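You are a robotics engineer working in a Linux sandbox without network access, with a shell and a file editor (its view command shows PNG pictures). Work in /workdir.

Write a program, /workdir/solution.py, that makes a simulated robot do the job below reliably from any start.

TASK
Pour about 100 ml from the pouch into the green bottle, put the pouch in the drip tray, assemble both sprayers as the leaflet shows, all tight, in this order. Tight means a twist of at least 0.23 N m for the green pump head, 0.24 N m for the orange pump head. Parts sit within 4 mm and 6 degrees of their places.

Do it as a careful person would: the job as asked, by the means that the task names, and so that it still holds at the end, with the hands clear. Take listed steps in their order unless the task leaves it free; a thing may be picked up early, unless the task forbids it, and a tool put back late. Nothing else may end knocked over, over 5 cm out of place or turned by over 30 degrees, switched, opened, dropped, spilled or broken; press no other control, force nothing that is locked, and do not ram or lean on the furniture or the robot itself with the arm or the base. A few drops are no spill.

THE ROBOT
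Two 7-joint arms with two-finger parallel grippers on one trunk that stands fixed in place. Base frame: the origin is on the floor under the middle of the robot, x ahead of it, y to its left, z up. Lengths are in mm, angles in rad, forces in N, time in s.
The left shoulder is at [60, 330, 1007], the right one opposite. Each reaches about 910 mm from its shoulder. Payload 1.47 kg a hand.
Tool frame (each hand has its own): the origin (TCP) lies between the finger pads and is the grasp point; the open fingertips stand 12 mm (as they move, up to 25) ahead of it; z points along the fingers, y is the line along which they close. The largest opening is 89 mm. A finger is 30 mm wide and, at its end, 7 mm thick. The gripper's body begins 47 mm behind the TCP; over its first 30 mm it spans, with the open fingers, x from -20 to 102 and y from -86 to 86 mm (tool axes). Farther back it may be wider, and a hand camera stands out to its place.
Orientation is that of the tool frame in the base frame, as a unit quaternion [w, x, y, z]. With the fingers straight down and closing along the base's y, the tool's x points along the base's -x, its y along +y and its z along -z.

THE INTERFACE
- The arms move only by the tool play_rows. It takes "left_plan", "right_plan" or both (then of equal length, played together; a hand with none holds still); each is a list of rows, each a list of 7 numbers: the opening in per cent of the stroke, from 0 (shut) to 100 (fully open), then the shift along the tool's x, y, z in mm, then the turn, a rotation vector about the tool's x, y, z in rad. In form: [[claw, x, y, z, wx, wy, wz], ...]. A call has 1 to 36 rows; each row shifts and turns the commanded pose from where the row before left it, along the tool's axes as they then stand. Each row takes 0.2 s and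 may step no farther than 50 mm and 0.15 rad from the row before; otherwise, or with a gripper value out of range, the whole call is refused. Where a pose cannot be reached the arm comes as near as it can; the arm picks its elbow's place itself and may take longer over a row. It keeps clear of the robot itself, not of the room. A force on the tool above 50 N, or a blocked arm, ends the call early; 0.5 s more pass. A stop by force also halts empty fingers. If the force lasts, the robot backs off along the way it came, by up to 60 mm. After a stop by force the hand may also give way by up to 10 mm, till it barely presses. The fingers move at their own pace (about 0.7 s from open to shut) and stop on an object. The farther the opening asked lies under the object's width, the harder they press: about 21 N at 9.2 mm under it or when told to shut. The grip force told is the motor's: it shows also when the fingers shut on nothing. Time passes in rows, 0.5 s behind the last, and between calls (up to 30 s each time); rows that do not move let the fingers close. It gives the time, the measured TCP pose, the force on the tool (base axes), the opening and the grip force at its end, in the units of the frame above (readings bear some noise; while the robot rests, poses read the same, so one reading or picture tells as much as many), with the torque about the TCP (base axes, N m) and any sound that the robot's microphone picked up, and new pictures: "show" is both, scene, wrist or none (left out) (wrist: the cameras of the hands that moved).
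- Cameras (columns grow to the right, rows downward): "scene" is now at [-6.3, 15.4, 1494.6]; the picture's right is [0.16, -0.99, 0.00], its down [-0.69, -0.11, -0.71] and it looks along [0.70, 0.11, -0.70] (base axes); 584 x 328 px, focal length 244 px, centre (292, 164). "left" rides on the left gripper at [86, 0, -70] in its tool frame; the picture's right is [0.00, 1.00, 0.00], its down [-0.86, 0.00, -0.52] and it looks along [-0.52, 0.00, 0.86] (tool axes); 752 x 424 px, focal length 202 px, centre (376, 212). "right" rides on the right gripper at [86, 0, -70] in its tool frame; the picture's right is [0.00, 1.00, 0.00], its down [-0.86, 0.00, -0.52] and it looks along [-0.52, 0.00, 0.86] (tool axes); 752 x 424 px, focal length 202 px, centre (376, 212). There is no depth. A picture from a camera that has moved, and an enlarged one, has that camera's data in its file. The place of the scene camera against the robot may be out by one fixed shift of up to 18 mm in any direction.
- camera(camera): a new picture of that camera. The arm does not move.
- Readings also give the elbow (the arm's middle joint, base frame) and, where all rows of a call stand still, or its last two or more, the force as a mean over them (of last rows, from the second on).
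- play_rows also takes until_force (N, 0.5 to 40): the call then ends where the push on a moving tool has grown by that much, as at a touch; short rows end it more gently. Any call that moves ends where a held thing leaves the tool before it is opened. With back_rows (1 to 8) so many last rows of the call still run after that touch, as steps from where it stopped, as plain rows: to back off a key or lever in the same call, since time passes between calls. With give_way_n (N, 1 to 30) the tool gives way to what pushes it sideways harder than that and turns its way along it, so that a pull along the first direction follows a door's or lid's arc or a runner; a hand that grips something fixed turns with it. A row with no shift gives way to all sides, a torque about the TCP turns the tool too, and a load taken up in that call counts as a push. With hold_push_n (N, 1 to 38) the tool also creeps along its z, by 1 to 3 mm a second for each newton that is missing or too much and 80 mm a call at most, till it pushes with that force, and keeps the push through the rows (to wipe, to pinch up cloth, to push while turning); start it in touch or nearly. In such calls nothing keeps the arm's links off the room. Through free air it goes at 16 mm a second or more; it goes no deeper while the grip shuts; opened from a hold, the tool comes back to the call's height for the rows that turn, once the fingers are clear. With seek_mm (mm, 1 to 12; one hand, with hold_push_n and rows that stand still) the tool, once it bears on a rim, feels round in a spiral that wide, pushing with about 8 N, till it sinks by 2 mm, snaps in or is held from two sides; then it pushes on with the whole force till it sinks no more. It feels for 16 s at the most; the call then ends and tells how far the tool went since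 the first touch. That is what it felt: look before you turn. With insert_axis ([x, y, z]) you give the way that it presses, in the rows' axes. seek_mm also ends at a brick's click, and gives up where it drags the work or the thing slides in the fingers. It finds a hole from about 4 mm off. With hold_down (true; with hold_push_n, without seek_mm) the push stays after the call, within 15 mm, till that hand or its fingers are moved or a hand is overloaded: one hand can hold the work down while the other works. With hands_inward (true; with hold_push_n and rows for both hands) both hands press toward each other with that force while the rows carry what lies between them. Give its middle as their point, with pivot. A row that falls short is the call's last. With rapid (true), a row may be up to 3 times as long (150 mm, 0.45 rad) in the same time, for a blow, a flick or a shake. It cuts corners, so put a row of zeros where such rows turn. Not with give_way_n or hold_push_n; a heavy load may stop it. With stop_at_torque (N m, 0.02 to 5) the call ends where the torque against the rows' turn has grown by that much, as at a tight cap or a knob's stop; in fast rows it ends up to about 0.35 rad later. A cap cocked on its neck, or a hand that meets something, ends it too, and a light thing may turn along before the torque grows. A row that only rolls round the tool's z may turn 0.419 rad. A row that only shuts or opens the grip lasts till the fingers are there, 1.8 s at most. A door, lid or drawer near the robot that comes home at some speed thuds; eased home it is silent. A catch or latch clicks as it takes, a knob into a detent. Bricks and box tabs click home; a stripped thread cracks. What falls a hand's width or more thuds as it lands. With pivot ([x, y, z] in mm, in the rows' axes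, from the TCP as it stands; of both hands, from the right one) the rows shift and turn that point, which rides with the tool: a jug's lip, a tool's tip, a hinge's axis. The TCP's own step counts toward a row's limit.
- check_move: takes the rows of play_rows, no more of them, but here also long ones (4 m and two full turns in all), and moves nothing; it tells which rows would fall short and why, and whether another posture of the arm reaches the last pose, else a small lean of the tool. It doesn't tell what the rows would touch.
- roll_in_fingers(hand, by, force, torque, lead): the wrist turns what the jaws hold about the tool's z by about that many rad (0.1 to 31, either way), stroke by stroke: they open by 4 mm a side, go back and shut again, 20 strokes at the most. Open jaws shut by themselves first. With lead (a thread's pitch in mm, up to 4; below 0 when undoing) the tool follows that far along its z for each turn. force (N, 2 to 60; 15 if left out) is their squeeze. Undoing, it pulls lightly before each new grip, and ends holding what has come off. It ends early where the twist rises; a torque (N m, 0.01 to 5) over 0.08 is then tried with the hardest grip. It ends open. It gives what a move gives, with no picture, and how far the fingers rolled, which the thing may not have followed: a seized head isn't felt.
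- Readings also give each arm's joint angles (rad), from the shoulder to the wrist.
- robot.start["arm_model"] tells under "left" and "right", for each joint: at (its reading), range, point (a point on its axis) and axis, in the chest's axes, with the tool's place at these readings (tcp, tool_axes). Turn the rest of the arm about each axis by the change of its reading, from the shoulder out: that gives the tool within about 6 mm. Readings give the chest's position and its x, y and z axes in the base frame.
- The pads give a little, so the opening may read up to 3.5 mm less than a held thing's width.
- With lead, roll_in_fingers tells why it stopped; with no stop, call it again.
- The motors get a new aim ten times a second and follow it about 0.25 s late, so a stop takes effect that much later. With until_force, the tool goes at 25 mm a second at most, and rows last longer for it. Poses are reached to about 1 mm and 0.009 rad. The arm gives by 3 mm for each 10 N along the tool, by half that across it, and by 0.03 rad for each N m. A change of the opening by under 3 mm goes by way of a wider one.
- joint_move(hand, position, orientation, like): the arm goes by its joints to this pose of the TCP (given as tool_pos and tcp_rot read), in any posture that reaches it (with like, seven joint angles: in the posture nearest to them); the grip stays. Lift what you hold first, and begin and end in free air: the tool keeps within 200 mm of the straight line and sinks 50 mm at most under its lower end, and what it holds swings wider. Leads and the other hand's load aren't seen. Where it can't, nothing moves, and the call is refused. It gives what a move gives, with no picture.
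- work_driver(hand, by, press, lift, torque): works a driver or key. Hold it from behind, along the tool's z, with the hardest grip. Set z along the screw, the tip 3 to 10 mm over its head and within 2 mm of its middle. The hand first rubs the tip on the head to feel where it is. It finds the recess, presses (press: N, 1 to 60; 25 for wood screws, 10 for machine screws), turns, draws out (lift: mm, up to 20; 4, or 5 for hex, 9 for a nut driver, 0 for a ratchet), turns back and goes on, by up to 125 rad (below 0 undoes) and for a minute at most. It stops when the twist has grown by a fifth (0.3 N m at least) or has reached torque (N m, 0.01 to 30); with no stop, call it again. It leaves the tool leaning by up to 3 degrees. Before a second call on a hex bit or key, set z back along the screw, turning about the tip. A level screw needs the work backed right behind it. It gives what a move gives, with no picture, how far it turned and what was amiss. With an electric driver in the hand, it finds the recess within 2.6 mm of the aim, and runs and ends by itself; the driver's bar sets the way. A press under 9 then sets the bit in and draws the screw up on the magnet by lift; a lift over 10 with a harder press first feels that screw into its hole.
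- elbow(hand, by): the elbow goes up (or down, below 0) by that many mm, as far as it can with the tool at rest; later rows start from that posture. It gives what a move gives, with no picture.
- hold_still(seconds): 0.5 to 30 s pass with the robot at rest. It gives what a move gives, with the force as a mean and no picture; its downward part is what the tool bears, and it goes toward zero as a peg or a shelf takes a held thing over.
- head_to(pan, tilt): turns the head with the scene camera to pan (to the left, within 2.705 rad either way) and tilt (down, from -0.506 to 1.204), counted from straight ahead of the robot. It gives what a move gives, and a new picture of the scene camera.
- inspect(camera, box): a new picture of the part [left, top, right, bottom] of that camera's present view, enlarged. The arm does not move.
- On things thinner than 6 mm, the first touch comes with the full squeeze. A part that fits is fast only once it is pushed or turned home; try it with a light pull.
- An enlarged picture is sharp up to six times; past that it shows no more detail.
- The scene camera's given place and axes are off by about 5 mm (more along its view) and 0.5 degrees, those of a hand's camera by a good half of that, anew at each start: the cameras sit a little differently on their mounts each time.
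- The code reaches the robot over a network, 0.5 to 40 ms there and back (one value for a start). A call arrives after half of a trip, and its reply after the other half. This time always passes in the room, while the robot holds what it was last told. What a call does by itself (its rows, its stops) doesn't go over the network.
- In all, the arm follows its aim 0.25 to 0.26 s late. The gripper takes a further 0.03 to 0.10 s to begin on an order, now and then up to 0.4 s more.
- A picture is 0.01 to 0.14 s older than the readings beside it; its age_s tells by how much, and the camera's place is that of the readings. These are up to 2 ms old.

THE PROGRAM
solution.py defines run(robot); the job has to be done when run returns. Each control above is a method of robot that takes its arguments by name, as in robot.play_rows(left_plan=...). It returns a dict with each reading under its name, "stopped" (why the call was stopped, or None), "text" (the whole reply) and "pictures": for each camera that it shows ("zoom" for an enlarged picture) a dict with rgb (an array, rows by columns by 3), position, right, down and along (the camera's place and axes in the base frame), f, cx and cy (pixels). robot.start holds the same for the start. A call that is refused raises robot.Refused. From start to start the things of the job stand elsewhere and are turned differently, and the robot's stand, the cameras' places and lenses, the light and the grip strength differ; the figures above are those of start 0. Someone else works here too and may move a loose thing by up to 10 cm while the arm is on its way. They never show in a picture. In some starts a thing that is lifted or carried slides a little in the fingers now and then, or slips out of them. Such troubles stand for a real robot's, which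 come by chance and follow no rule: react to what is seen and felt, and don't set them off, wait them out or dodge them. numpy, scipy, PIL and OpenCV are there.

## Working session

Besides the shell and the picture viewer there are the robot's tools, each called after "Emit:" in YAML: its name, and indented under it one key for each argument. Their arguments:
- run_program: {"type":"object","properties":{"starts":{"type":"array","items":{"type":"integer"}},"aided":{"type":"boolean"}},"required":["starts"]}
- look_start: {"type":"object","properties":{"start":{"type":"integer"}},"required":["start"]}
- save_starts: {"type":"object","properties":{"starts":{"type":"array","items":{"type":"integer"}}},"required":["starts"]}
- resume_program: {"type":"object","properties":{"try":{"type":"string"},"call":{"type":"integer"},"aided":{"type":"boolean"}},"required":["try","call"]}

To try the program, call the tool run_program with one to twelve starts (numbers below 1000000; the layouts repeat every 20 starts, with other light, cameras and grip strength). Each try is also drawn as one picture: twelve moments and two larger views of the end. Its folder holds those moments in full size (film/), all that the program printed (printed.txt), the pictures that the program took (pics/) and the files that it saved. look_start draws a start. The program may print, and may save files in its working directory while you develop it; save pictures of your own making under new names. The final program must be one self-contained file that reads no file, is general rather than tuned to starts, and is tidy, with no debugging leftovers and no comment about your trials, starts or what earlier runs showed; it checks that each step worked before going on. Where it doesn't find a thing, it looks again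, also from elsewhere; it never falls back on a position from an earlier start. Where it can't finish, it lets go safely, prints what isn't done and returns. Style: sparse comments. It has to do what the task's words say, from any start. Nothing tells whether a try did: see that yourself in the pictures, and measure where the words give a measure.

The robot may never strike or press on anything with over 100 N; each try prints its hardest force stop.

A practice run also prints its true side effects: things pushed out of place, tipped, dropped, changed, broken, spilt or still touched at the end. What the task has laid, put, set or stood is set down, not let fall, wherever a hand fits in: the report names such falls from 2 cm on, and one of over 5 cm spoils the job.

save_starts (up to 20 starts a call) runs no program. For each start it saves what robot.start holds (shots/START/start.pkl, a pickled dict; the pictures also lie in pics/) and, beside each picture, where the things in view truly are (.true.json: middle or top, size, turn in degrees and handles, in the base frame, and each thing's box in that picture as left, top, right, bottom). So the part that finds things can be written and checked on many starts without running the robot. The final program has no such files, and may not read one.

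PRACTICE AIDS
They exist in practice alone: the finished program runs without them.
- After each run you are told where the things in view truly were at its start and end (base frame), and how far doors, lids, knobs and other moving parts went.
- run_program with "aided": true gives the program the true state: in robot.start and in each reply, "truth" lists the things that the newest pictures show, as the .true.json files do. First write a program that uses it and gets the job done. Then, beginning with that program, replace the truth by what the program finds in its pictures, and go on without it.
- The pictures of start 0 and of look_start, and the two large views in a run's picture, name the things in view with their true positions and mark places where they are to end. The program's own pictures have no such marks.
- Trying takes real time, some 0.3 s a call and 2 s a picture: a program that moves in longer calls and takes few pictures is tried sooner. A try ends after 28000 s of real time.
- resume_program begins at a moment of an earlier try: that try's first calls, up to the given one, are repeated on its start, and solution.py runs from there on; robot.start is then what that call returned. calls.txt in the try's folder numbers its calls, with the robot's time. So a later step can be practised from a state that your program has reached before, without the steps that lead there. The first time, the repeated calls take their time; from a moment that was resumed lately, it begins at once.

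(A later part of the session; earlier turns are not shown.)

Emit:
run_program:
  starts: [42,44,45,46,52,53,55,58,59,60,61,63]
  aided: true

```text
start 42: the program ran to its end; ended at 2475 s after 1619 calls; force stops 0; side effects: none; picture: runs/054_start42/film.png
truly, at the start (base frame, mm): pouch middle [612.0, 417.0, 868.0], turned -6.0 degrees; green bottle middle [703.0, 161.0, 824.0], turned -116.0 degrees; bottle holder middle [681.0, -47.0, 768.0], turned 82.0 degrees; dip tube middle [712.0, -341.0, 848.0], turned -91.0 degrees; orange bottle middle [796.0, -157.0, 824.0], turned 15.0 degrees; dip tube middle [711.0, -393.0, 848.0], turned -91.0 degrees; green pump head middle [588.0, 208.0, 775.0], turned 37.0 degrees; green trigger lever middle [529.0, 9.0, 756.0], turned 135.0 degrees; green sprayer hood middle [607.0, 283.0, 761.0], turned 21.0 degrees; orange pump head middle [530.0, -350.0, 775.0], turned -176.0 degrees; orange trigger lever middle [584.0, -57.0, 756.0], turned 92.0 degrees; orange nozzle middle [493.0, -401.0, 748.0], turned -121.0 degrees; orange sprayer hood middle [768.0, -242.0, 761.0], turned 88.0 degrees
truly, at the end (base frame, mm): pouch middle [806.0, 204.0, 878.0], turned -70.0 degrees; green bottle middle [636.0, -71.0, 832.0], turned 102.0 degrees; spray drip top [807.0, 203.0, 753.0], turned -91.0 degrees; bottle holder middle [636.0, 3.0, 768.0], turned 90.0 degrees; dip tube middle [637.0, 78.0, 844.0], turned 71.0 degrees; orange bottle middle [637.0, 79.0, 832.0], turned 140.0 degrees; dip tube middle [636.0, -71.0, 844.0], turned 157.0 degrees; green pump head middle [636.0, -70.0, 918.0], turned 90.0 degrees; green trigger lever middle [636.0, -40.0, 914.0], turned 0.0 degrees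; green nozzle middle [636.0, -28.0, 936.0], turned 3.0 degrees; green sprayer hood middle [636.0, -79.0, 937.0], turned 91.0 degrees; orange pump head middle [637.0, 80.0, 918.0], turned 90.0 degrees; orange trigger lever middle [637.0, 110.0, 914.0], turned -5.0 degrees; orange nozzle middle [637.0, 122.0, 936.0], turned 0.0 degrees; orange sprayer hood middle [637.0, 71.0, 937.0], turned 90.0 degrees
Poured 100 ml by the level and 106 ml by the weight.
Setback: the green nozzle has been moved.

start 44: the program ran to its end; ended at 1893 s after 1224 calls; force stops 0; side effects: none; picture: runs/054_start44/film.png
truly, at the start (base frame, mm): pouch middle [644.0, 400.0, 874.0], turned 172.0 degrees; green bottle middle [621.0, 167.0, 824.0], turned -172.0 degrees; spray drip top [800.0, 300.0, 753.0], turned -90.0 degrees; bottle holder middle [748.0, 32.0, 768.0], turned -173.0 degrees; dip tube middle [710.0, -244.0, 848.0], turned -90.0 degrees; orange bottle middle [667.0, -401.0, 824.0], turned -58.0 degrees; dip tube middle [710.0, -296.0, 848.0], turned -90.0 degrees; green pump head middle [540.0, 231.0, 775.0], turned -103.0 degrees; green trigger lever middle [512.0, -184.0, 752.0], turned 119.0 degrees; green nozzle middle [574.0, 531.0, 748.0], turned -110.0 degrees; green sprayer hood middle [622.0, 305.0, 761.0], turned 68.0 degrees; orange pump head middle [582.0, -330.0, 775.0], turned -140.0 degrees; orange trigger lever middle [546.0, 0.0, 756.0], turned -75.0 degrees; orange nozzle middle [570.0, -106.0, 757.0], turned 83.0 degrees; orange sprayer hood middle [754.0, -362.0, 761.0], turned -47.0 degrees
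truly, at the end (base frame, mm): pouch middle [800.0, 299.0, 878.0], turned -63.0 degrees; green bottle middle [637.0, 57.0, 832.0], turned -74.0 degrees; spray drip top [800.0, 300.0, 753.0], turned -90.0 degrees; bottle holder middle [638.0, -18.0, 768.0], turned -90.0 degrees; dip tube middle [638.0, -92.0, 844.0], turned 11.0 degrees; orange bottle middle [638.0, -92.0, 832.0], turned 18.0 degrees; dip tube middle [637.0, 56.0, 844.0], turned 53.0 degrees; green pump head middle [637.0, 56.0, 918.0], turned -90.0 degrees; green trigger lever middle [637.0, 26.0, 914.0], turned 0.0 degrees; green nozzle middle [637.0, 14.0, 936.0], turned 180.0 degrees; green sprayer hood middle [638.0, 64.0, 937.0], turned -91.0 degrees; orange pump head middle [638.0, -93.0, 918.0], turned -91.0 degrees; orange trigger lever middle [638.0, -123.0, 914.0], turned 174.0 degrees; orange nozzle middle [638.0, -135.0, 935.0], turned 179.0 degrees; orange sprayer hood middle [638.0, -85.0, 937.0], turned -90.0 degrees
Poured 96 ml by the level and 107 ml by the weight.

start 45: the program ran to its end; ended at 2313 s after 1533 calls; force stops 0; side effects: none; picture: runs/054_start45/film.png
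truly, at the start (base frame, mm): pouch middle [661.0, 313.0, 874.0], turned 74.0 degrees; green bottle middle [659.0, -16.0, 824.0], turned -79.0 degrees; spray drip top [800.0, 200.0, 753.0], turned -90.0 degrees; bottle holder middle [783.0, -70.0, 768.0], turned 78.0 degrees; dip tube middle [710.0, -344.0, 848.0], turned -90.0 degrees; orange bottle middle [535.0, 5.0, 824.0], turned 148.0 degrees; dip tube middle [710.0, -396.0, 848.0], turned -90.0 degrees; green pump head middle [577.0, 85.0, 775.0], turned 137.0 degrees; green trigger lever middle [646.0, -102.0, 756.0], turned -117.0 degrees; green nozzle middle [548.0, -63.0, 757.0], turned 144.0 degrees; green sprayer hood middle [581.0, 177.0, 761.0], turned 37.0 degrees; orange pump head middle [572.0, -509.0, 775.0], turned 113.0 degrees; orange trigger lever middle [530.0, -142.0, 756.0], turned -24.0 degrees; orange nozzle middle [532.0, -293.0, 757.0], turned 174.0 degrees; orange sprayer hood middle [622.0, -250.0, 761.0], turned 24.0 degrees
truly, at the end (base frame, mm): pouch middle [798.0, 200.0, 878.0], turned -70.0 degrees; green bottle middle [637.0, -70.0, 832.0], turned 26.0 degrees; spray drip top [800.0, 200.0, 753.0], turned -90.0 degrees; bottle holder middle [638.0, 4.0, 768.0], turned 90.0 degrees; dip tube middle [639.0, 79.0, 844.0], turned 86.0 degrees; orange bottle middle [639.0, 78.0, 832.0], turned -77.0 degrees; dip tube middle [638.0, -70.0, 844.0], turned -4.0 degrees; green pump head middle [637.0, -70.0, 918.0], turned 90.0 degrees; green trigger lever middle [637.0, -40.0, 914.0], turned -180.0 degrees; green nozzle middle [637.0, -28.0, 935.0], turned -180.0 degrees; green sprayer hood middle [637.0, -78.0, 937.0], turned 90.0 degrees; orange pump head middle [639.0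, 79.0, 918.0], turned 90.0 degrees; orange trigger lever middle [639.0, 109.0, 914.0], turned -178.0 degrees; orange nozzle middle [639.0, 121.0, 936.0], turned -23.0 degrees; orange sprayer hood middle [639.0, 71.0, 937.0], turned 90.0 degrees
Poured 95 ml by the level and 95 ml by the weight.

start 46: the program ran to its end; ended at 2224 s after 1462 calls; force stops 0; side effects: none; picture: runs/054_start46/film.png
truly, at the start (base frame, mm): pouch middle [697.0, 390.0, 874.0], turned -91.0 degrees; green bottle middle [533.0, 216.0, 824.0], turned -116.0 degrees; spray drip top [789.0, 215.0, 753.0], turned 89.0 degrees; bottle holder middle [689.0, -23.0, 768.0], turned -90.0 degrees; dip tube middle [709.0, -297.0, 848.0], turned -90.0 degrees; orange bottle middle [731.0, -436.0, 824.0], turned -24.0 degrees; dip tube middle [709.0, -349.0, 848.0], turned -90.0 degrees; green pump head middle [504.0, -13.0, 771.0], turned 16.0 degrees; green trigger lever middle [791.0, -39.0, 756.0], turned -75.0 degrees; green nozzle middle [550.0, 447.0, 748.0], turned 26.0 degrees; green sprayer hood middle [596.0, 45.0, 761.0], turned 81.0 degrees; orange pump head middle [680.0, -207.0, 775.0], turned -116.0 degrees; orange trigger lever middle [807.0, -265.0, 756.0], turned 120.0 degrees; orange nozzle middle [669.0, -426.0, 757.0], turned -76.0 degrees; orange sprayer hood middle [543.0, -469.0, 760.0], turned 140.0 degrees
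truly, at the end (base frame, mm): pouch middle [789.0, 216.0, 878.0], turned -70.0 degrees; green bottle middle [607.0, 73.0, 832.0], turned 10.0 degrees; spray drip top [789.0, 215.0, 753.0], turned 89.0 degrees; bottle holder middle [606.0, -2.0, 768.0], turned -90.0 degrees; dip tube middle [605.0, -76.0, 844.0], turned 134.0 degrees; orange bottle middle [605.0, -76.0, 832.0], turned -106.0 degrees; dip tube middle [606.0, 74.0, 844.0], turned 6.0 degrees; green pump head middle [607.0, 72.0, 918.0], turned -90.0 degrees; green trigger lever middle [607.0, 42.0, 914.0], turned 1.0 degrees; green nozzle middle [606.0, 30.0, 936.0], turned -2.0 degrees; green sprayer hood middle [607.0, 81.0, 937.0], turned -90.0 degrees; orange pump head middle [605.0, -76.0, 918.0], turned -90.0 degrees; orange trigger lever middle [606.0, -106.0, 914.0], turned 3.0 degrees; orange nozzle middle [606.0, -118.0, 936.0], turned -178.0 degrees; orange sprayer hood middle [605.0, -68.0, 937.0], turned -90.0 degrees
Poured 98 ml by the level and 101 ml by the weight.
Setback: the green nozzle slipped out of the fingers.

start 52: the program ran to its end; ended at 2522 s after 1657 calls; force stops 0; side effects: none; picture: runs/054_start52/film.png
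truly, at the start (base frame, mm): pouch middle [670.0, 308.0, 874.0], turned 92.0 degrees; green bottle middle [797.0, 99.0, 824.0], turned -148.0 degrees; spray drip top [770.0, 309.0, 753.0], turned 97.0 degrees; bottle holder middle [654.0, 2.0, 768.0], turned 100.0 degrees; dip tube middle [719.0, -275.0, 848.0], turned -88.0 degrees; orange bottle middle [519.0, 54.0, 824.0], turned -158.0 degrees; dip tube middle [721.0, -327.0, 848.0], turned -88.0 degrees; green pump head middle [588.0, 338.0, 775.0], turned -38.0 degrees; green trigger lever middle [583.0, 219.0, 756.0], turned -152.0 degrees; green nozzle middle [746.0, 167.0, 757.0], turned -6.0 degrees; green sprayer hood middle [546.0, 478.0, 752.0], turned 150.0 degrees; orange pump head middle [669.0, -415.0, 775.0], turned -153.0 degrees; orange trigger lever middle [617.0, -273.0, 756.0], turned -102.0 degrees; orange nozzle middle [751.0, -393.0, 757.0], turned -156.0 degrees; orange sprayer hood middle [803.0, -249.0, 761.0], turned -106.0 degrees
truly, at the end (base frame, mm): pouch middle [775.0, 306.0, 878.0], turned -66.0 degrees; green bottle middle [587.0, -91.0, 832.0], turned -131.0 degrees; spray drip top [770.0, 309.0, 753.0], turned 97.0 degrees; bottle holder middle [607.0, -19.0, 768.0], turned 75.0 degrees; dip tube middle [586.0, -91.0, 844.0], turned -36.0 degrees; orange bottle middle [627.0, 52.0, 832.0], turned -93.0 degrees; dip tube middle [627.0, 53.0, 844.0], turned 8.0 degrees; green pump head middle [587.0, -91.0, 918.0], turned 75.0 degrees; green trigger lever middle [594.0, -62.0, 914.0], turned 168.0 degrees; green nozzle middle [598.0, -50.0, 936.0], turned 165.0 degrees; green sprayer hood middle [585.0, -99.0, 937.0], turned 75.0 degrees; orange pump head middle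 [627.0, 53.0, 918.0], turned 75.0 degrees; orange trigger lever middle [635.0, 82.0, 914.0], turned 169.0 degrees; orange nozzle middle [638.0, 94.0, 936.0], turned -15.0 degrees; orange sprayer hood middle [625.0, 45.0, 937.0], turned 75.0 degrees
Setback: the fingers missed the orange hood.
Poured 98 ml by the level and 102 ml by the weight.

start 53: the program ran to its end; ended at 2375 s after 1557 calls; force stops 0; side effects: none; picture: runs/054_start53/film.png
truly, at the start (base frame, mm): pouch middle [568.0, 281.0, 874.0], turned 160.0 degrees; green bottle middle [551.0, -113.0, 824.0], turned -17.0 degrees; spray drip top [769.0, 197.0, 753.0], turned 43.0 degrees; bottle holder middle [767.0, -84.0, 768.0], turned 71.0 degrees; dip tube middle [710.0, -344.0, 848.0], turned -90.0 degrees; orange bottle middle [549.0, -493.0, 824.0], turned 67.0 degrees; dip tube middle [710.0, -396.0, 848.0], turned -90.0 degrees; green pump head middle [648.0, 5.0, 775.0], turned 12.0 degrees; green trigger lever middle [527.0, 100.0, 756.0], turned 53.0 degrees; green nozzle middle [664.0, -54.0, 757.0], turned -12.0 degrees; green sprayer hood middle [514.0, 7.0, 760.0], turned -23.0 degrees; orange pump head middle [602.0, -296.0, 775.0], turned 162.0 degrees; orange trigger lever middle [775.0, -263.0, 756.0], turned 178.0 degrees; orange nozzle middle [569.0, -50.0, 757.0], turned -112.0 degrees; orange sprayer hood middle [760.0, -484.0, 761.0], turned -30.0 degrees
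truly, at the end (base frame, mm): pouch middle [767.0, 192.0, 878.0], turned 39.0 degrees; green bottle middle [588.0, -113.0, 832.0], turned -165.0 degrees; spray drip top [769.0, 197.0, 753.0], turned 43.0 degrees; bottle holder middle [606.0, -41.0, 768.0], turned 75.0 degrees; dip tube middle [587.0, -114.0, 844.0], turned 161.0 degrees; orange bottle middle [625.0, 31.0, 832.0], turned -146.0 degrees; dip tube middle [625.0, 31.0, 844.0], turned 52.0 degrees; green pump head middle [588.0, -113.0, 918.0], turned 75.0 degrees; green trigger lever middle [596.0, -84.0, 914.0], turned -21.0 degrees; green nozzle middle [599.0, -72.0, 936.0], turned 163.0 degrees; green sprayer hood middle [586.0, -121.0, 937.0], turned 75.0 degrees; orange pump head middle [626.0, 32.0, 918.0], turned 76.0 degrees; orange trigger lever middle [633.0, 61.0, 914.0], turned -61.0 degrees; orange nozzle middle [636.0, 73.0, 935.0], turned -8.0 degrees; orange sprayer hood middle [623.0, 24.0, 937.0], turned 75.0 degrees
Poured 100 ml by the level and 97 ml by the weight.

start 55: the program crashed; ended at 2808 s after 1967 calls; force stops 0; side effects: spray stand tipped; picture: runs/054_start55/film.png
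truly, at the start (base frame, mm): pouch middle [730.0, 452.0, 874.0], turned 88.0 degrees; green bottle middle [697.0, 182.0, 824.0], turned 94.0 degrees; spray drip top [850.0, 300.0, 753.0], turned -90.0 degrees; bottle holder middle [718.0, 75.0, 768.0], turned -9.0 degrees; dip tube middle [760.0, -244.0, 848.0], turned -90.0 degrees; orange bottle middle [672.0, -330.0, 824.0], turned -52.0 degrees; dip tube middle [760.0, -296.0, 848.0], turned -90.0 degrees; green pump head middle [674.0, -41.0, 775.0], turned -58.0 degrees; green trigger lever middle [558.0, 113.0, 747.0], turned 77.0 degrees; green nozzle middle [654.0, 331.0, 757.0], turned 167.0 degrees; green sprayer hood middle [661.0, 495.0, 756.0], turned 120.0 degrees; orange pump head middle [588.0, -386.0, 775.0], turned 93.0 degrees; orange trigger lever middle [591.0, -242.0, 756.0], turned -118.0 degrees; orange sprayer hood middle [663.0, -415.0, 760.0], turned 130.0 degrees
truly, at the end (base frame, mm): pouch middle [847.0, 300.0, 878.0], turned -63.0 degrees; green bottle middle [624.0, 75.0, 832.0], turned 59.0 degrees; spray drip top [850.0, 300.0, 753.0], turned -90.0 degrees; bottle holder middle [623.0, -1.0, 768.0], turned -90.0 degrees; dip tube middle [624.0, -75.0, 844.0], turned -83.0 degrees; orange bottle middle [624.0, -75.0, 832.0], turned 8.0 degrees; dip tube middle [624.0, 75.0, 844.0], turned -80.0 degrees; green pump head middle [623.0, 75.0, 918.0], turned 155.0 degrees; green trigger lever middle [596.0, 87.0, 914.0], turned -114.0 degrees; green nozzle middle [586.0, 92.0, 936.0], turned -116.0 degrees; green sprayer hood middle [631.0, 71.0, 937.0], turned 155.0 degrees; orange pump head middle [624.0, -76.0, 918.0], turned -86.0 degrees; orange trigger lever middle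 [627.0, -106.0, 914.0], turned 9.0 degrees; orange sprayer hood middle [663.0, -416.0, 760.0], turned 130.0 degrees
Poured 98 ml by the level and 104 ml by the weight.
Setback: the green tube slipped out of the fingers.
Setback: the stand slipped out of the fingers.
Setback: could not find the orange nozzle.
Setback: could not find the orange nozzle.
Traceback (most recent call last):
  File "solution.py", line 2379, in run
    _run(p)
    ~~~~^^^
  File "solution.py", line 2241, in run
    while steps and job.attempt(*steps[0][1:]):
                    ~~~~~~~~~~~^^^^^^^^^^^^^^^
  File "solution.py", line 2364, in w
    ok=_attempt(s,step,*a)
  File "solution.py", line 2217, in attempt
    self.survey()
    ~~~~~~~~~~~^^
  File "solution.py", line 2320, in w
    r=f(self,*a,**k); after(self,*a); return r
  File "solution.py", line 1264, in survey
    views += self.tour(scatter=attempt > 0 or self.mat.T is not None)
             ~~~~~~~~~^^^^^^^^^^^^^^^^^^^^^^^^^^^^^^^^^^^^^^^^^^^^^^^
  File "solution.py", line 1228, in tour
    hand.begin(eyes[:, None], Space(hand), hand.balls(), 2.0 * np.arange(len(eyes)))
    ~~~~~~~~~~^^^^^^^^^^^^^^^^^^^^^^^^^^^^^^^^^^^^^^^^^^^^^^^^^^^^^^^^^^^^^^^^^^^^^^
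  File "solution.py", line 1001, in begin
    self.travel(firsts[best])
    ~~~~~~~~~~~^^^^^^^^^^^^^^
  File "solution.py", line 1088, in travel
    self.sweep(start, end)
    ~~~~~~~~~~^^^^^^^^^^^^
  File "solution.py", line 960, in sweep
    if self.jump(end):
       ~~~~~~~~~^^^^^
  File "solution.py", line 936, in jump
    reply = self.cell.call(
  File "solution.py", line 1168, in call
    reply = getattr(self.robot, control)(**arguments)
  File "solution.py", line 2269, in f
    s.n+=1; assert s.n<4000; t0=time.time(); assert t0-_t0<LIMIT,'wall limit'
                                                    ^^^^^^^^^^^^
AssertionError: wall limit

start 58: the program ran to its end; ended at 1968 s after 1310 calls; force stops 0; side effects: none; picture: runs/054_start58/film.png
truly, at the start (base frame, mm): pouch middle [689.0, 353.0, 874.0], turned -100.0 degrees; green bottle middle [679.0, 223.0, 824.0], turned 87.0 degrees; spray drip top [802.0, 198.0, 753.0], turned 92.0 degrees; bottle holder middle [690.0, 30.0, 768.0], turned -90.0 degrees; dip tube middle [710.0, -244.0, 848.0], turned -90.0 degrees; orange bottle middle [784.0, 8.0, 824.0], turned 160.0 degrees; dip tube middle [710.0, -296.0, 848.0], turned -90.0 degrees; green pump head middle [586.0, 130.0, 775.0], turned -52.0 degrees; green trigger lever middle [504.0, 148.0, 750.0], turned 117.0 degrees; green nozzle middle [488.0, 45.0, 748.0], turned -63.0 degrees; green sprayer hood middle [595.0, 244.0, 761.0], turned -59.0 degrees; orange pump head middle [619.0, -166.0, 775.0], turned 154.0 degrees; orange trigger lever middle [731.0, -141.0, 756.0], turned -74.0 degrees; orange nozzle middle [485.0, -93.0, 748.0], turned 105.0 degrees; orange sprayer hood middle [740.0, -388.0, 761.0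], turned 133.0 degrees
truly, at the end (base frame, mm): pouch middle [799.0, 201.0, 878.0], turned -72.0 degrees; green bottle middle [607.0, 98.0, 832.0], turned 176.0 degrees; spray drip top [802.0, 198.0, 753.0], turned 92.0 degrees; bottle holder middle [607.0, 23.0, 768.0], turned -90.0 degrees; dip tube middle [607.0, 98.0, 844.0], turned 74.0 degrees; orange bottle middle [606.0, -52.0, 832.0], turned 122.0 degrees; dip tube middle [606.0, -51.0, 844.0], turned -76.0 degrees; green pump head middle [607.0, 98.0, 918.0], turned -90.0 degrees; green trigger lever middle [607.0, 68.0, 914.0], turned -180.0 degrees; green nozzle middle [607.0, 56.0, 936.0], turned -179.0 degrees; green sprayer hood middle [607.0, 106.0, 937.0], turned -90.0 degrees; orange pump head middle [606.0, -52.0, 918.0], turned -90.0 degrees; orange trigger lever middle [606.0, -82.0, 914.0], turned 178.0 degrees; orange nozzle middle [606.0, -95.0, 935.0], turned -11.0 degrees; orange sprayer hood middle [606.0, -44.0, 937.0], turned -90.0 degrees
Poured 100 ml by the level and 104 ml by the weight.

start 59: the program ran to its end; ended at 2504 s after 1609 calls; force stops 0; side effects: none; picture: runs/054_start59/film.png
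truly, at the start (base frame, mm): pouch middle [682.0, 233.0, 874.0], turned -62.0 degrees; green bottle middle [799.0, 1.0, 824.0], turned -5.0 degrees; bottle holder middle [690.0, 30.0, 768.0], turned -90.0 degrees; dip tube middle [710.0, -244.0, 848.0], turned -90.0 degrees; orange bottle middle [546.0, 3.0, 824.0], turned -154.0 degrees; dip tube middle [710.0, -296.0, 848.0], turned -90.0 degrees; green pump head middle [637.0, 491.0, 770.0], turned -46.0 degrees; green trigger lever middle [567.0, 133.0, 756.0], turned -75.0 degrees; green nozzle middle [497.0, 153.0, 748.0], turned -116.0 degrees; green sprayer hood middle [539.0, 391.0, 761.0], turned 128.0 degrees; orange pump head middle [557.0, -183.0, 775.0], turned 82.0 degrees; orange trigger lever middle [499.0, -193.0, 747.0], turned 80.0 degrees; orange sprayer hood middle [523.0, -386.0, 761.0], turned 156.0 degrees
truly, at the end (base frame, mm): pouch middle [802.0, 300.0, 878.0], turned -61.0 degrees; green bottle middle [602.0, 34.0, 832.0], turned -161.0 degrees; spray drip top [800.0, 300.0, 753.0], turned -90.0 degrees; bottle holder middle [622.0, -38.0, 768.0], turned -75.0 degrees; dip tube middle [603.0, 34.0, 844.0], turned -127.0 degrees; orange bottle middle [642.0, -110.0, 832.0], turned 98.0 degrees; dip tube middle [642.0, -111.0, 844.0], turned -166.0 degrees; green pump head middle [602.0, 33.0, 918.0], turned -75.0 degrees; green trigger lever middle [610.0, 4.0, 914.0], turned 15.0 degrees; green nozzle middle [613.0, -7.0, 936.0], turned 26.0 degrees; green sprayer hood middle [600.0, 41.0, 937.0], turned -75.0 degrees; orange pump head middle [642.0, -111.0, 918.0], turned -75.0 degrees; orange trigger lever middle [650.0, -140.0, 914.0], turned -167.0 degrees; orange nozzle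 middle [653.0, -151.0, 936.0], turned -165.0 degrees; orange sprayer hood middle [640.0, -103.0, 937.0], turned -75.0 degrees
Poured 100 ml by the level and 93 ml by the weight.
Setback: the orange head is not where it was.
Setback: the fingers missed the orange nozzle.

start 60: the program ran to its end; ended at 1875 s after 1250 calls; force stops 0; side effects: none; picture: runs/054_start60/film.png
truly, at the start (base frame, mm): pouch middle [588.0, 520.0, 869.0], turned 25.0 degrees; green bottle middle [690.0, 210.0, 824.0], turned -90.0 degrees; spray drip top [800.0, 300.0, 753.0], turned -90.0 degrees; bottle holder middle [735.0, 27.0, 768.0], turned -106.0 degrees; dip tube middle [710.0, -244.0, 848.0], turned -90.0 degrees; orange bottle middle [706.0, -376.0, 824.0], turned -141.0 degrees; dip tube middle [710.0, -296.0, 848.0], turned -90.0 degrees; green pump head middle [641.0, 292.0, 775.0], turned -62.0 degrees; green trigger lever middle [531.0, 266.0, 756.0], turned 94.0 degrees; green nozzle middle [697.0, 347.0, 757.0], turned -148.0 degrees; green sprayer hood middle [626.0, 217.0, 761.0], turned -68.0 degrees; orange pump head middle [606.0, -59.0, 775.0], turned -122.0 degrees; orange trigger lever middle [621.0, -267.0, 756.0], turned -94.0 degrees; orange nozzle middle [583.0, -153.0, 757.0], turned -100.0 degrees; orange sprayer hood middle [579.0, -385.0, 761.0], turned -35.0 degrees
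truly, at the end (base frame, mm): pouch middle [798.0, 302.0, 878.0], turned -71.0 degrees; green bottle middle [579.0, 96.0, 832.0], turned -13.0 degrees; spray drip top [800.0, 300.0, 753.0], turned -90.0 degrees; bottle holder middle [578.0, 21.0, 768.0], turned -90.0 degrees; dip tube middle [579.0, 97.0, 844.0], turned 45.0 degrees; orange bottle middle [578.0, -54.0, 832.0], turned 92.0 degrees; dip tube middle [578.0, -53.0, 844.0], turned -177.0 degrees; green pump head middle [579.0, 95.0, 918.0], turned -90.0 degrees; green trigger lever middle [579.0, 65.0, 914.0], turned 3.0 degrees; green nozzle middle [578.0, 53.0, 936.0], turned -5.0 degrees; green sprayer hood middle [579.0, 104.0, 937.0], turned -90.0 degrees; orange pump head middle [578.0, -55.0, 918.0], turned -91.0 degrees; orange trigger lever middle [577.0, -85.0, 914.0], turned 2.0 degrees; orange nozzle middle [577.0, -97.0, 936.0], turned 174.0 degrees; orange sprayer hood middle [578.0, -46.0, 937.0], turned -91.0 degrees
Poured 96 ml by the level and 104 ml by the weight.

start 61: the program ran to its end; ended at 1612 s after 995 calls; force stops 0; side effects: none; picture: runs/054_start61/film.png
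truly, at the start (base frame, mm): pouch middle [698.0, 378.0, 874.0], turned 85.0 degrees; green bottle middle [775.0, 120.0, 824.0], turned -78.0 degrees; spray drip top [800.0, 300.0, 753.0], turned -90.0 degrees; bottle holder middle [653.0, 31.0, 768.0], turned -89.0 degrees; dip tube middle [710.0, -244.0, 848.0], turned -90.0 degrees; orange bottle middle [607.0, -307.0, 824.0], turned 68.0 degrees; dip tube middle [710.0, -296.0, 848.0], turned -90.0 degrees; green pump head middle [571.0, 539.0, 757.0], turned -166.0 degrees; green trigger lever middle [507.0, 71.0, 747.0], turned -95.0 degrees; green nozzle middle [694.0, 270.0, 757.0], turned 97.0 degrees; green sprayer hood middle [581.0, 254.0, 761.0], turned -105.0 degrees; orange pump head middle [641.0, -392.0, 775.0], turned 97.0 degrees; orange trigger lever middle [498.0, 221.0, 747.0], turned 93.0 degrees; orange nozzle middle [577.0, -57.0, 757.0], turned -18.0 degrees; orange sprayer hood middle [499.0, -306.0, 752.0], turned -87.0 degrees
truly, at the end (base frame, mm): pouch middle [647.0, 386.0, 874.0], turned 28.0 degrees; green bottle middle [272.0, -124.0, 75.0], turned 67.0 degrees; spray drip top [800.0, 300.0, 753.0], turned -90.0 degrees; bottle holder middle [653.0, 31.0, 768.0], turned -89.0 degrees; dip tube middle [710.0, -244.0, 848.0], turned -90.0 degrees; orange bottle middle [607.0, -307.0, 824.0], turned 67.0 degrees; dip tube middle [710.0, -296.0, 848.0], turned -90.0 degrees; green pump head middle [571.0, 539.0, 757.0], turned -166.0 degrees; green trigger lever middle [507.0, 71.0, 747.0], turned -95.0 degrees; green nozzle middle [694.0, 270.0, 757.0], turned 97.0 degrees; green sprayer hood middle [581.0, 254.0, 761.0], turned -105.0 degrees; orange pump head middle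 [641.0, -392.0, 775.0], turned 97.0 degrees; orange trigger lever middle [498.0, 221.0, 747.0], turned 93.0 degrees; orange nozzle middle [572.0, -170.0, 757.0], turned -23.0 degrees; orange sprayer hood middle [499.0, -306.0, 752.0], turned -87.0 degrees
Setback: the green bottle is not where it was.
Setback: the green bottle is not where it was.
Setback: the green bottle is not where it was.
Setback: the green bottle is not where it was.
Setback: could not find the green head.
Setback: could not find the green head.
Not done: pour into the green bottle, put the pouch in the drip tray, set out the holder, fit the gr

start 63: the program crashed; ended at 3038 s after 2127 calls; force stops 0; side effects: spray orange nozzle on the floor; picture: runs/054_start63/film.png
truly, at the start (base frame, mm): pouch middle [700.0, 364.0, 874.0], turned -82.0 degrees; green bottle middle [575.0, 358.0, 824.0], turned 174.0 degrees; spray drip top [815.0, 302.0, 753.0], turned -91.0 degrees; bottle holder middle [702.0, 33.0, 768.0], turned -91.0 degrees; dip tube middle [718.0, -241.0, 848.0], turned -91.0 degrees; orange bottle middle [669.0, -166.0, 824.0], turned 125.0 degrees; dip tube middle [717.0, -293.0, 848.0], turned -91.0 degrees; green pump head middle [567.0, 208.0, 775.0], turned 45.0 degrees; green trigger lever middle [813.0, 120.0, 756.0], turned 156.0 degrees; green nozzle middle [638.0, 352.0, 757.0], turned 25.0 degrees; green sprayer hood middle [514.0, 108.0, 758.0], turned 25.0 degrees; orange pump head middle [563.0, 30.0, 775.0], turned -73.0 degrees; orange trigger lever middle [796.0, 33.0, 756.0], turned 43.0 degrees; orange nozzle middle [574.0, -25.0, 757.0], turned -105.0 degrees; orange sprayer hood middle [537.0, -379.0, 761.0], turned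 62.0 degrees
truly, at the end (base frame, mm): pouch middle [815.0, 299.0, 878.0], turned -67.0 degrees; green bottle middle [626.0, 51.0, 832.0], turned 1.0 degrees; spray drip top [815.0, 302.0, 753.0], turned -91.0 degrees; bottle holder middle [605.0, -22.0, 768.0], turned -105.0 degrees; dip tube middle [587.0, -95.0, 844.0], turned -34.0 degrees; orange bottle middle [587.0, -95.0, 832.0], turned -179.0 degrees; dip tube middle [625.0, 51.0, 844.0], turned 116.0 degrees; green pump head middle [626.0, 51.0, 918.0], turned -13.0 degrees; green trigger lever middle [656.0, 44.0, 914.0], turned 78.0 degrees; green nozzle middle [667.0, 42.0, 936.0], turned -114.0 degrees; green sprayer hood middle [618.0, 53.0, 937.0], turned -12.0 degrees; orange pump head middle [586.0, -96.0, 918.0], turned -106.0 degrees; orange trigger lever middle [578.0, -124.0, 914.0], turned 160.0 degrees; orange nozzle middle [169.0, -323.0, 9.0], turned 31.0 degrees; orange sprayer hood middle [537.0, -379.0, 761.0], turned 62.0 degrees; tube stand middle [718.0, -267.0, 830.0], turned -91.0 degrees
Poured 100 ml by the level and 104 ml by the weight.
Setback: the orange head has been moved.
Setback: the orange nozzle slipped out of the fingers.
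Setback: could not find the orange nozzle.
Setback: could not find the orange nozzle.
Setback: could not find the orange nozzle.
Traceback (most recent call last):
  File "solution.py", line 2379, in run
    _run(p)
    ~~~~^^^
  File "solution.py", line 2241, in run
    while steps and job.attempt(*steps[0][1:]):
                    ~~~~~~~~~~~^^^^^^^^^^^^^^^
  File "solution.py", line 2364, in w
    ok=_attempt(s,step,*a)
  File "solution.py", line 2217, in attempt
    self.survey()
    ~~~~~~~~~~~^^
  File "solution.py", line 2320, in w
    r=f(self,*a,**k); after(self,*a); return r
  File "solution.py", line 1264, in survey
    views += self.tour(scatter=attempt > 0 or self.mat.T is not None)
             ~~~~~~~~~^^^^^^^^^^^^^^^^^^^^^^^^^^^^^^^^^^^^^^^^^^^^^^^
  File "solution.py", line 1230, in tour
    hand.park()
    ~~~~~~~~~^^
  File "solution.py", line 1092, in park
    self.travel(self.rest)
    ~~~~~~~~~~~^^^^^^^^^^^
  File "solution.py", line 1088, in travel
    self.sweep(start, end)
    ~~~~~~~~~~^^^^^^^^^^^^
  File "solution.py", line 958, in sweep
    self.sweep((start + end) / 2, end)
    ~~~~~~~~~~^^^^^^^^^^^^^^^^^^^^^^^^
  File "solution.py", line 960, in sweep
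    if self.jump(end):
       ~~~~~~~~~^^^^^
  File "solution.py", line 936, in jump
    reply = self.cell.call(
  File "solution.py", line 1168, in call
    reply = getattr(self.robot, control)(**arguments)
  File "solution.py", line 2269, in f
    s.n+=1; assert s.n<4000; t0=time.time(); assert t0-_t0<LIMIT,'wall limit'
                                                    ^^^^^^^^^^^^
AssertionError: wall limit
```

```bash
cd /workdir; grep -E '^(##|!!|==|   rec)' runs/054_start61/log.txt | grep -vE '== survey (tray|holder|pouch|.*(tube|hood|trigger)|orange)|rec (holder|pouch|.*(tube|hood|trigger|nozzle)|orange)' | cut -c1-150 | head -50
```

```text
## MODE ['all']
## STEP 0 pour at call 1
== mount [-0.98 -0.02 -2.03] [ 1.44  4.7  -6.27] [71. 83. 83.]
== mount [-0.4  -1.31 -1.91] [ 5.63 -2.42 -1.79] [69. 86. 89.]
   rec green bottle [776. 121. 749.] lean 0 q 0.81 lead 0.76
   rec green bottle [572. 467. 843.] lean 148 q 0.35 lead 0.11
   rec green head [577. 516. 767.] lean 111 q 0.85 lead 0.39
== survey green bottle err [ 0.9  0.5 -0.   0.   0. ] tilt 0 age 0
== survey green head err [-0.7  0.5  0.5 -0.6 -0. ] tilt 111 age 0
== survey green nozzle err [ -0.6  -0.1   0.6   0.  180. ] tilt 0 age 0
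== study orange nozzle err [0.1 0.2 0.4 0.  0. ] tilt 0 age 0
== confirm orange nozzle err [0.2 0.1 0.4 0.  0. ] tilt 0 age 0
   rec green bottle [775. 120. 749.] lean 0 q 0.75 lead 0.64
== study green bottle err [ 0.1 -0.4  0.   0.   0. ] tilt 0 age 0
== confirm green bottle err [ 0.1 -0.2  0.   0.   0. ] tilt 0 age 0
!! slid green bottle by [-3.  0. -4.] tilt 0>2 yaw -89.0
!! slid green bottle by [-0.  0. -3.] tilt 2>2 yaw -105.0
== examine green bottle err [ 0.6 -0.7  3.2  0.  -1. ] tilt 2 age 0 in hand [-2.1  0.2  2.4] [-0.  -0.9 -0. ]
== study pouch err [-0.1 -0.9  1.4 -0.4  1.3] tilt 0 age 0
== confirm pouch err [ 0.1 -1.1  1.4 -0.4  1.4] tilt 0 age 0
!! moved green bottle by [ -14. -118.  -49.] tilt 0>90 yaw 176.0
== examine pouch err [-0.7  2.4 -0.9  1.4  0.1] tilt 1 age 0 green bottle err [ 11. 119.  49.   0. -90.] tilt 90 age 0 in hand [1.3 2.8 2. ] [-1.5  1.
## Setback: the green bottle is not where it was. cpu 35 wall 617
##   ['attempt:2218', 'pour:1909', 'offer:1637', 'restudy:1358']
== examine pouch err [-0.8  1.6  0.1  1.1 -1. ] tilt 2 age 0 green bottle err [ 11. 119.  49.   0. -90.] tilt 90 age 0 in hand [0.  2.3 2.7] [-1.   1.
!! slid pouch by [ 6.  1. -4.] tilt 0>7 yaw 14.0
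## Setback: the green bottle is not where it was. cpu 39 wall 784
##   ['attempt:2218', 'pour:1909', 'offer:1637', 'restudy:1358']
!! slid pouch by [ 3.  2. -3.] tilt 7>6 yaw 40.0
== examine pouch err [-3.  -7.9  5.2  1.2 -8.6] tilt 14 age 0 in hand [-0.7  2.4  3.3] [-1.2  7.  -0.7]
   rec green bottle [552. -34. 775.] lean 90 q 0.79 lead 0.03
   rec green bottle [592. 458. 833.] lean 138 q 0.49 lead 0.30
   rec green head [577. 517. 767.] lean 111 q 0.84 lead 0.38
== survey green bottle err [ 1.   0.   0.2  0.  -0. ] tilt 90 age 0
== survey green head err [-0.5  1.   0.5 -1.  -0. ] tilt 111 age 0
== survey green nozzle err [ 0.1 -0.7  0.9  0.  90. ] tilt 0 age 0
   rec green bottle [551. -34. 775.] lean 90 q 0.79 lead 0.04
== study green bottle err [ 0.4 -0.1  0.2  0.   0. ] tilt 90 age 0
== confirm green bottle err [ 0.2 -0.2  0.6  0.  -0.1] tilt 90 age 0
== examine green bottle err [-0.2  0.2  0.7  0.   0.1] tilt 40 age 0 in hand [-0.9 -0.1 -0.5] [0.  0.1 0. ]
== examine green bottle err [-0.2 -1.1  0.1  0.  -0.9] tilt 1 age 0 in hand [-0.2  0.   0.7] [-0.  -0.2  0. ]
== study pouch err [-0.  -0.5  0.4  1.5  0. ] tilt 0 age 0
== confirm pouch err [-0.3 -0.4  0.4  1.   0. ] tilt 0 age 0
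!! slid pouch by [ 1.  3. -1.] tilt 0>4 yaw 72.0
!! moved green bottle by [-152.  -95. -107.] tilt 0>159 yaw -106.0
!! moved green bottle by [-135.  -36. -641.] tilt 159>3 yaw 67.0
!! moved green bottle by [ 0. -4. -1.] tilt 3>0 yaw 67.0
== examine pouch err [-2.   3.5  2.1 -1.3 -0.3] tilt 4 age 0 green bottle err [286. 134. 749.   0.   0.] tilt 0 age 0 in hand [-1.8  4.3  1.1] [1.4 3.
## Setback: the green bottle is not where it was. cpu 64 wall 3163
##   ['attempt:2218', 'pour:1909', 'offer:1637', 'restudy:1358']
```

```bash
cd /workdir; for s in 55 63 46; do echo "== $s"; grep -B9 'Setback.*slipped' runs/054_start$s/log.txt | cut -c1-190; done
```

```text
== 55
#585 t=882 jaws<seize<pick ~1.2 R [682.7 -204.6 1033.7] F[-0.04 -0.2 -0.04] Tz-0.03 w29.1 
#586 t=883 jump<sweep<travel ~1.7 R [732.5 -284.5 980.9] F[-0.3 -0.1 0.9] Tz-0.03 w29.1 
#587 t=884 photo<confirm<seize ~1.1 L [433.7 533.8 1159.0] F[-0.18 -0.04 0.14] Tz-0.02 w53.1 R [732.6 -284.4 981.0] F[0.12 -0.15 -0.16] Tz0.0 w29.1 
#588 pic right photo<confirm<seize ~1.5
== confirm green tube err [-0.1  0.7 -0.   0.   0. ] tilt 0 age 0
#589 t=885 settle<clasp<seize ~0.8 R [732.5 -284.3 981.0] F[0.29 -0.29 -0.4] Tz0.0 w29.1 
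#590 t=887 feel<clasp<seize ~3.1 R [756.8 -294.8 944.2] F[-0.7 0.0 0.1] Tz0.01 w29.1 
#591 t=888 jaws<clasp<seize ~1.6 R [756.8 -294.6 944.1] F[0.0 -0.08 0.06] Tz0.0 w12.4 
#592 t=890 withdraw<pick<take ~3.1 R [755.0 -294.5 1034.9] F[-0.1 -0.3 -0.1] Tz0.02 w0.1 stopped in row 8 (right hand): the held thing left the tool; the commanded pose is now the measured o
## Setback: the green tube slipped out of the fingers. cpu 77 wall 2697
--
#1309 pic right photo<confirm<seize ~1.0
== confirm 
#1310 t=1969 settle<clasp<seize ~1.1 R [755.3 -269.9 961.3] F[-0.13 0.33 -0.15] Tz-0.01 w88.5 
#1311 t=1972 feel<clasp<seize ~3.1 R [758.4 -270.6 916.5] F[0.3 0.5 0.3] Tz-0.03 w88.5 
#1312 t=1974 jaws<clasp<seize ~3.9 R [758.0 -270.7 916.8] F[0.24 -0.12 1.53] Tz-0.01 w52.0 
!! moved tube stand by [-4.  0.  1.] tilt 0>2 yaw -90.0
#1313 t=1975 withdraw<pick<take ~2.9 R [758.2 -270.3 961.1] F[-0.2 -0.8 0.2] Tz-0.03 w41.0 
#1314 t=1976 jump<sweep<travel ~2.7 R [756.9 -341.7 961.1] F[-0.7 -8.5 0.8] Tz0.04 w0.0 stopped (right hand): the held thing left the tool; the commanded pose is now the measured one
!! slid tube stand by [ 4. 81. -2.] tilt 95>102 yaw -85.0
## Setback: the stand slipped out of the fingers. cpu 113 wall 4753
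== 63
   fit orange nozzle 4 q 0.87 moved [0.1 0.1 0. ] [-0.  -0.   3.4]
== confirm orange nozzle err [-0.3 -0.6  0.4  0.   0. ] tilt 0 age 0
#1275 t=1912 settle<clasp<seize ~0.8 R [581.7 -264.4 824.3] F[-0.3 -0.3 -0.2] Tz0.0 w34.0 
#1276 t=1914 feel<clasp<seize ~2.2 R [582.1 -263.9 781.0] F[0.0 -0.6 0.2] Tz0.01 w34.0 
#1277 t=1915 jaws<clasp<seize ~1.9 R [582.0 -263.9 781.0] F[0.15 0.04 0.07] Tz0.01 w17.4 
#1278 t=1916 withdraw<pick<take ~2.3 R [581.1 -265.8 825.9] F[-0.5 0.2 0.0] Tz-0.02 w17.4 
#1279 t=1918 jump<sweep<travel ~3.0 R [512.4 -252.9 838.4] F[-0.4 0.0 0.2] Tz-0.01 w17.4 
#1280 t=1920 jump<sweep<travel ~3.0 R [552.3 -211.8 934.0] F[0.8 -0.1 -0.7] Tz-0.01 w0.0 stopped (right hand): the held thing left the tool; the commanded pose is now the measured one
!! slid orange nozzle by [-226.  118. -664.] tilt 0>150 yaw 6.0
## Setback: the orange nozzle slipped out of the fingers. cpu 100 wall 4504
== 46
   fit green nozzle 1 q 0.54 moved [-0.1 -0.3  0.5] [ 0. -0. -0.]
   fit green nozzle 6 q 0.63 moved [-0.1  0.   0.7] [-0.2  0.1 -0. ]
== confirm green nozzle err [-0.  -0.4  1.3  0.  -0.2] tilt 180 age 0
#957 t=1460 settle<clasp<seize ~0.8 L [571.1 489.7 802.8] F[-0.7 0.0 -0.2] Tz0.02 w34.0 
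#958 t=1463 feel<clasp<seize ~2.5 L [556.9 460.7 770.8] F[-0.6 0.2 0.4] Tz0.0 w34.0 
#959 t=1464 jaws<clasp<seize ~1.0 L [557.1 461.2 771.1] F[0.23 -0.05 0.08] Tz0.01 w17.6 
#960 t=1465 withdraw<pick<take ~1.6 L [556.9 462.2 815.4] F[0.1 0.3 -0.6] Tz0.03 w17.6 
#961 t=1468 jump<sweep<travel ~4.4 L [581.4 293.6 816.4] F[0.1 -0.3 -0.8] Tz-0.01 w0.2 stopped (left hand): the held thing left the tool; the commanded pose is now the measured one
!! slid green nozzle by [  1.  59. -33.] tilt 180>133 yaw -69.0
## Setback: the green nozzle slipped out of the fingers. cpu 66 wall 3773
```

```bash
cd /workdir; L=runs/054_start61/log.txt; a=$(grep -n 'examine green bottle' $L | head -1 | cut -d: -f1); b=$(grep -n 'moved green bottle' $L | head -1 | cut -d: -f1); sed -n "$a,${b}p" $L | grep -v ' pic \|photo<\|^   ' | cut -c1-130; echo ......; a=$(grep -n 'examine green bottle' $L | sed -n 3p | cut -d: -f1); b=$(grep -n 'moved green bottle' $L | sed -n 2p | cut -d: -f1); sed -n "$a,${b}p" $L | grep -v ' pic \|photo<\|^   ' | cut -c1-130 | tail -12
```

```text
== examine green bottle err [ 0.6 -0.7  3.2  0.  -1. ] tilt 2 age 0 in hand [-2.1  0.2  2.4] [-0.  -0.9 -0. ]
#142 t=226 jump<sweep<travel ~5.2 R [433.3 -534.2 1159.3] F[0.7 0.2 0.1] Tz-0.04 w34.1 
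#143 t=227 settle<set_down<bring ~1.1 L [558.7 9.9 956.9] F[-0.5 0.1 -1.5] Tz0.01 w32.9 
#144 t=231 feel<set_down<bring ~6.8 L [559.5 9.7 916.5] F[-0.9 0.1 -0.2] Tz0.03 w32.9 stopped in row 19 (left hand): the force on 
#145 t=232 jaws<let_go<set_down ~2.5 L [559.4 10.6 916.7] F[-0.09 0.02 0.18] Tz0.01 w54.1 
#146 t=233 withdraw<let_go<set_down ~1.7 L [546.4 18.9 958.8] F[-0.3 0.5 -0.8] Tz0.0 w54.1 
#147 t=235 jump<sweep<travel ~1.5 L [555.6 56.0 955.0] F[-0.6 0.5 -1.0] Tz-0.01 w54.1 
#148 t=237 jump<sweep<travel ~2.9 L [654.5 217.1 912.2] F[-0.2 0.1 0.5] Tz0.01 w54.1 
#151 t=242 jump<sweep<travel ~3.7 L [394.5 330.8 998.2] F[-0.3 -0.5 0.0] Tz0.0 w54.1 
#152 t=245 jump<sweep<travel ~3.9 L [590.5 502.3 911.5] F[0.0 0.1 -0.5] Tz0.01 w54.1 
#155 t=249 jump<sweep<travel ~2.6 L [588.1 426.1 1029.5] F[-0.3 -0.2 -0.5] Tz0.02 w54.1 
== study pouch err [-0.1 -0.9  1.4 -0.4  1.3] tilt 0 age 0
#158 t=251 jaws<seize<pick ~1.6 L [588.1 426.2 1029.4] F[-0.28 -0.1 0.06] Tz0.0 w88.7 
#159 t=253 jump<sweep<sweep ~2.2 L [572.1 338.4 987.9] F[-0.4 -0.2 -0.3] Tz0.03 w88.7 
#160 t=255 jump<sweep<sweep ~1.8 L [609.2 285.6 1085.5] F[0.3 0.1 0.3] Tz0.05 w88.7 
#161 t=257 jump<sweep<travel ~2.3 L [689.1 278.8 886.4] F[0.2 0.4 -0.4] Tz0.0 w88.7 
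== confirm pouch err [ 0.1 -1.1  1.4 -0.4  1.4] tilt 0 age 0
#166 t=260 settle<clasp<seize ~1.5 L [689.0 278.8 885.3] F[0.4 -0.1 0.7] Tz-0.02 w88.7 
#167 t=264 feel<clasp<seize ~3.9 L [695.4 349.5 859.7] F[-0.4 0.4 -0.5] Tz0.02 w88.7 
#168 t=266 jaws<clasp<seize ~3.4 L [695.3 347.7 860.4] F[-0.06 -1.58 1.63] Tz0.05 w38.6 
#169 t=267 withdraw<pick<take ~2.4 L [694.0 348.1 905.1] F[-0.1 -0.2 -3.2] Tz-0.01 w38.6 
#170 t=268 jump<sweep<sweep ~2.7 L [613.4 127.4 924.6] F[0.7 0.4 -2.7] Tz0.01 w38.6 
#171 t=270 jump<sweep<sweep ~5.1 L [435.4 -23.1 926.1] F[0.1 0.6 -2.4] Tz0.0 w38.6 
!! moved green bottle by [ -14. -118.  -49.] tilt 0>90 yaw 176.0
......
#395 t=627 jump<sweep<sweep ~8.6 L [391.4 244.0 901.3] F[0.2 1.2 -1.1] Tz0.01 w88.5 
#396 t=628 jump<sweep<sweep ~8.2 L [521.3 277.9 1185.4] F[0.1 0.6 0.8] Tz-0.06 w88.5 
#397 t=630 jump<sweep<travel ~8.2 L [681.2 261.3 884.0] F[-1.3 -0.2 0.8] Tz-0.01 w88.5 
== confirm pouch err [-0.3 -0.4  0.4  1.   0. ] tilt 0 age 0
#402 t=633 settle<clasp<seize ~3.7 L [679.9 260.6 884.2] F[0.5 -0.3 0.3] Tz0.02 w88.5 
#403 t=636 feel<clasp<seize ~17.1 L [679.8 331.8 859.5] F[-0.3 0.0 -0.7] Tz0.01 w88.5 
#404 t=638 jaws<clasp<seize ~8.6 L [679.8 330.5 860.0] F[0.13 -1.13 1.36] Tz0.05 w38.8 
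#405 t=639 withdraw<pick<take ~5.0 L [679.8 331.3 903.0] F[-0.1 -0.2 -3.3] Tz0.01 w38.8 
#406 t=641 jump<sweep<travel ~2.8 L [659.3 225.9 966.7] F[0.0 -0.1 -2.7] Tz0.01 w38.8 
!! slid pouch by [ 1.  3. -1.] tilt 0>4 yaw 72.0
#407 t=642 jump<sweep<sweep ~2.1 L [576.2 76.8 953.9] F[-1.0 0.7 -3.0] Tz-0.01 w38.8 
!! moved green bottle by [-152.  -95. -107.] tilt 0>159 yaw -106.0
```

```bash
cd /workdir; grep -E '^ *(168|169|170|171|172|405|406|407|408)\b' runs/054_start61/calls.txt | cut -c1-420; grep -E '^#(172|173|174|408|409|410) ' runs/054_start61/log.txt | cut -c1-120; ls runs/054_start61/*.pk runs/054_start61/film | tr '\n' ' '
```

```text
168 265.5 s play_rows
169 266.7 s play_rows
170 268.0 s joint_move
171 270.0 s joint_move
172 271.0 s hold_still
405 639.3 s play_rows
406 641.2 s joint_move
407 642.3 s joint_move
408 644.3 s joint_move
#172 t=271 photo<examine<offer ~1.9 L [435.4 -23.1 926.1] F[0.09 -0.07 -2.72] Tz0.03 w38.6 R [433.5 -534.3 1159.2] F[-0.
#173 pic left photo<examine<offer ~2.1
#174 t=275 jump<sweep<travel ~7.0 R [520.9 -160.9 937.8] F[-0.2 0.0 -0.7] Tz-0.02 w34.1 
#408 t=644 jump<sweep<sweep ~3.1 L [435.3 -22.9 927.5] F[0.4 0.0 -2.9] Tz-0.01 w38.8 heard: thud, thud
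#409 t=645 photo<examine<offer ~2.2 L [435.4 -22.9 927.3] F[0.24 -0.04 -2.43] Tz-0.01 w38.8 R [434.8 -533.7 1159.1] F[0.
#410 pic left photo<examine<offer ~1.3
runs/054_start61/setback205.pk runs/054_start61/setback241.pk runs/054_start61/setback442.pk runs/054_start61/setback478.pk runs/054_start61/setback748.pk runs/054_start61/setback994.pk runs/054_start61/shots.pk runs/054_start61/state0.pk  runs/054_start61/film: 00_0s.png 01_49s.png 02_85s.png 03_172s.png 04_245s.png 05_384s.png 06_550s.png 07_797s.png 08_931s.png 09_1149s.png 10_1343s.png 11_1612s.png 
```

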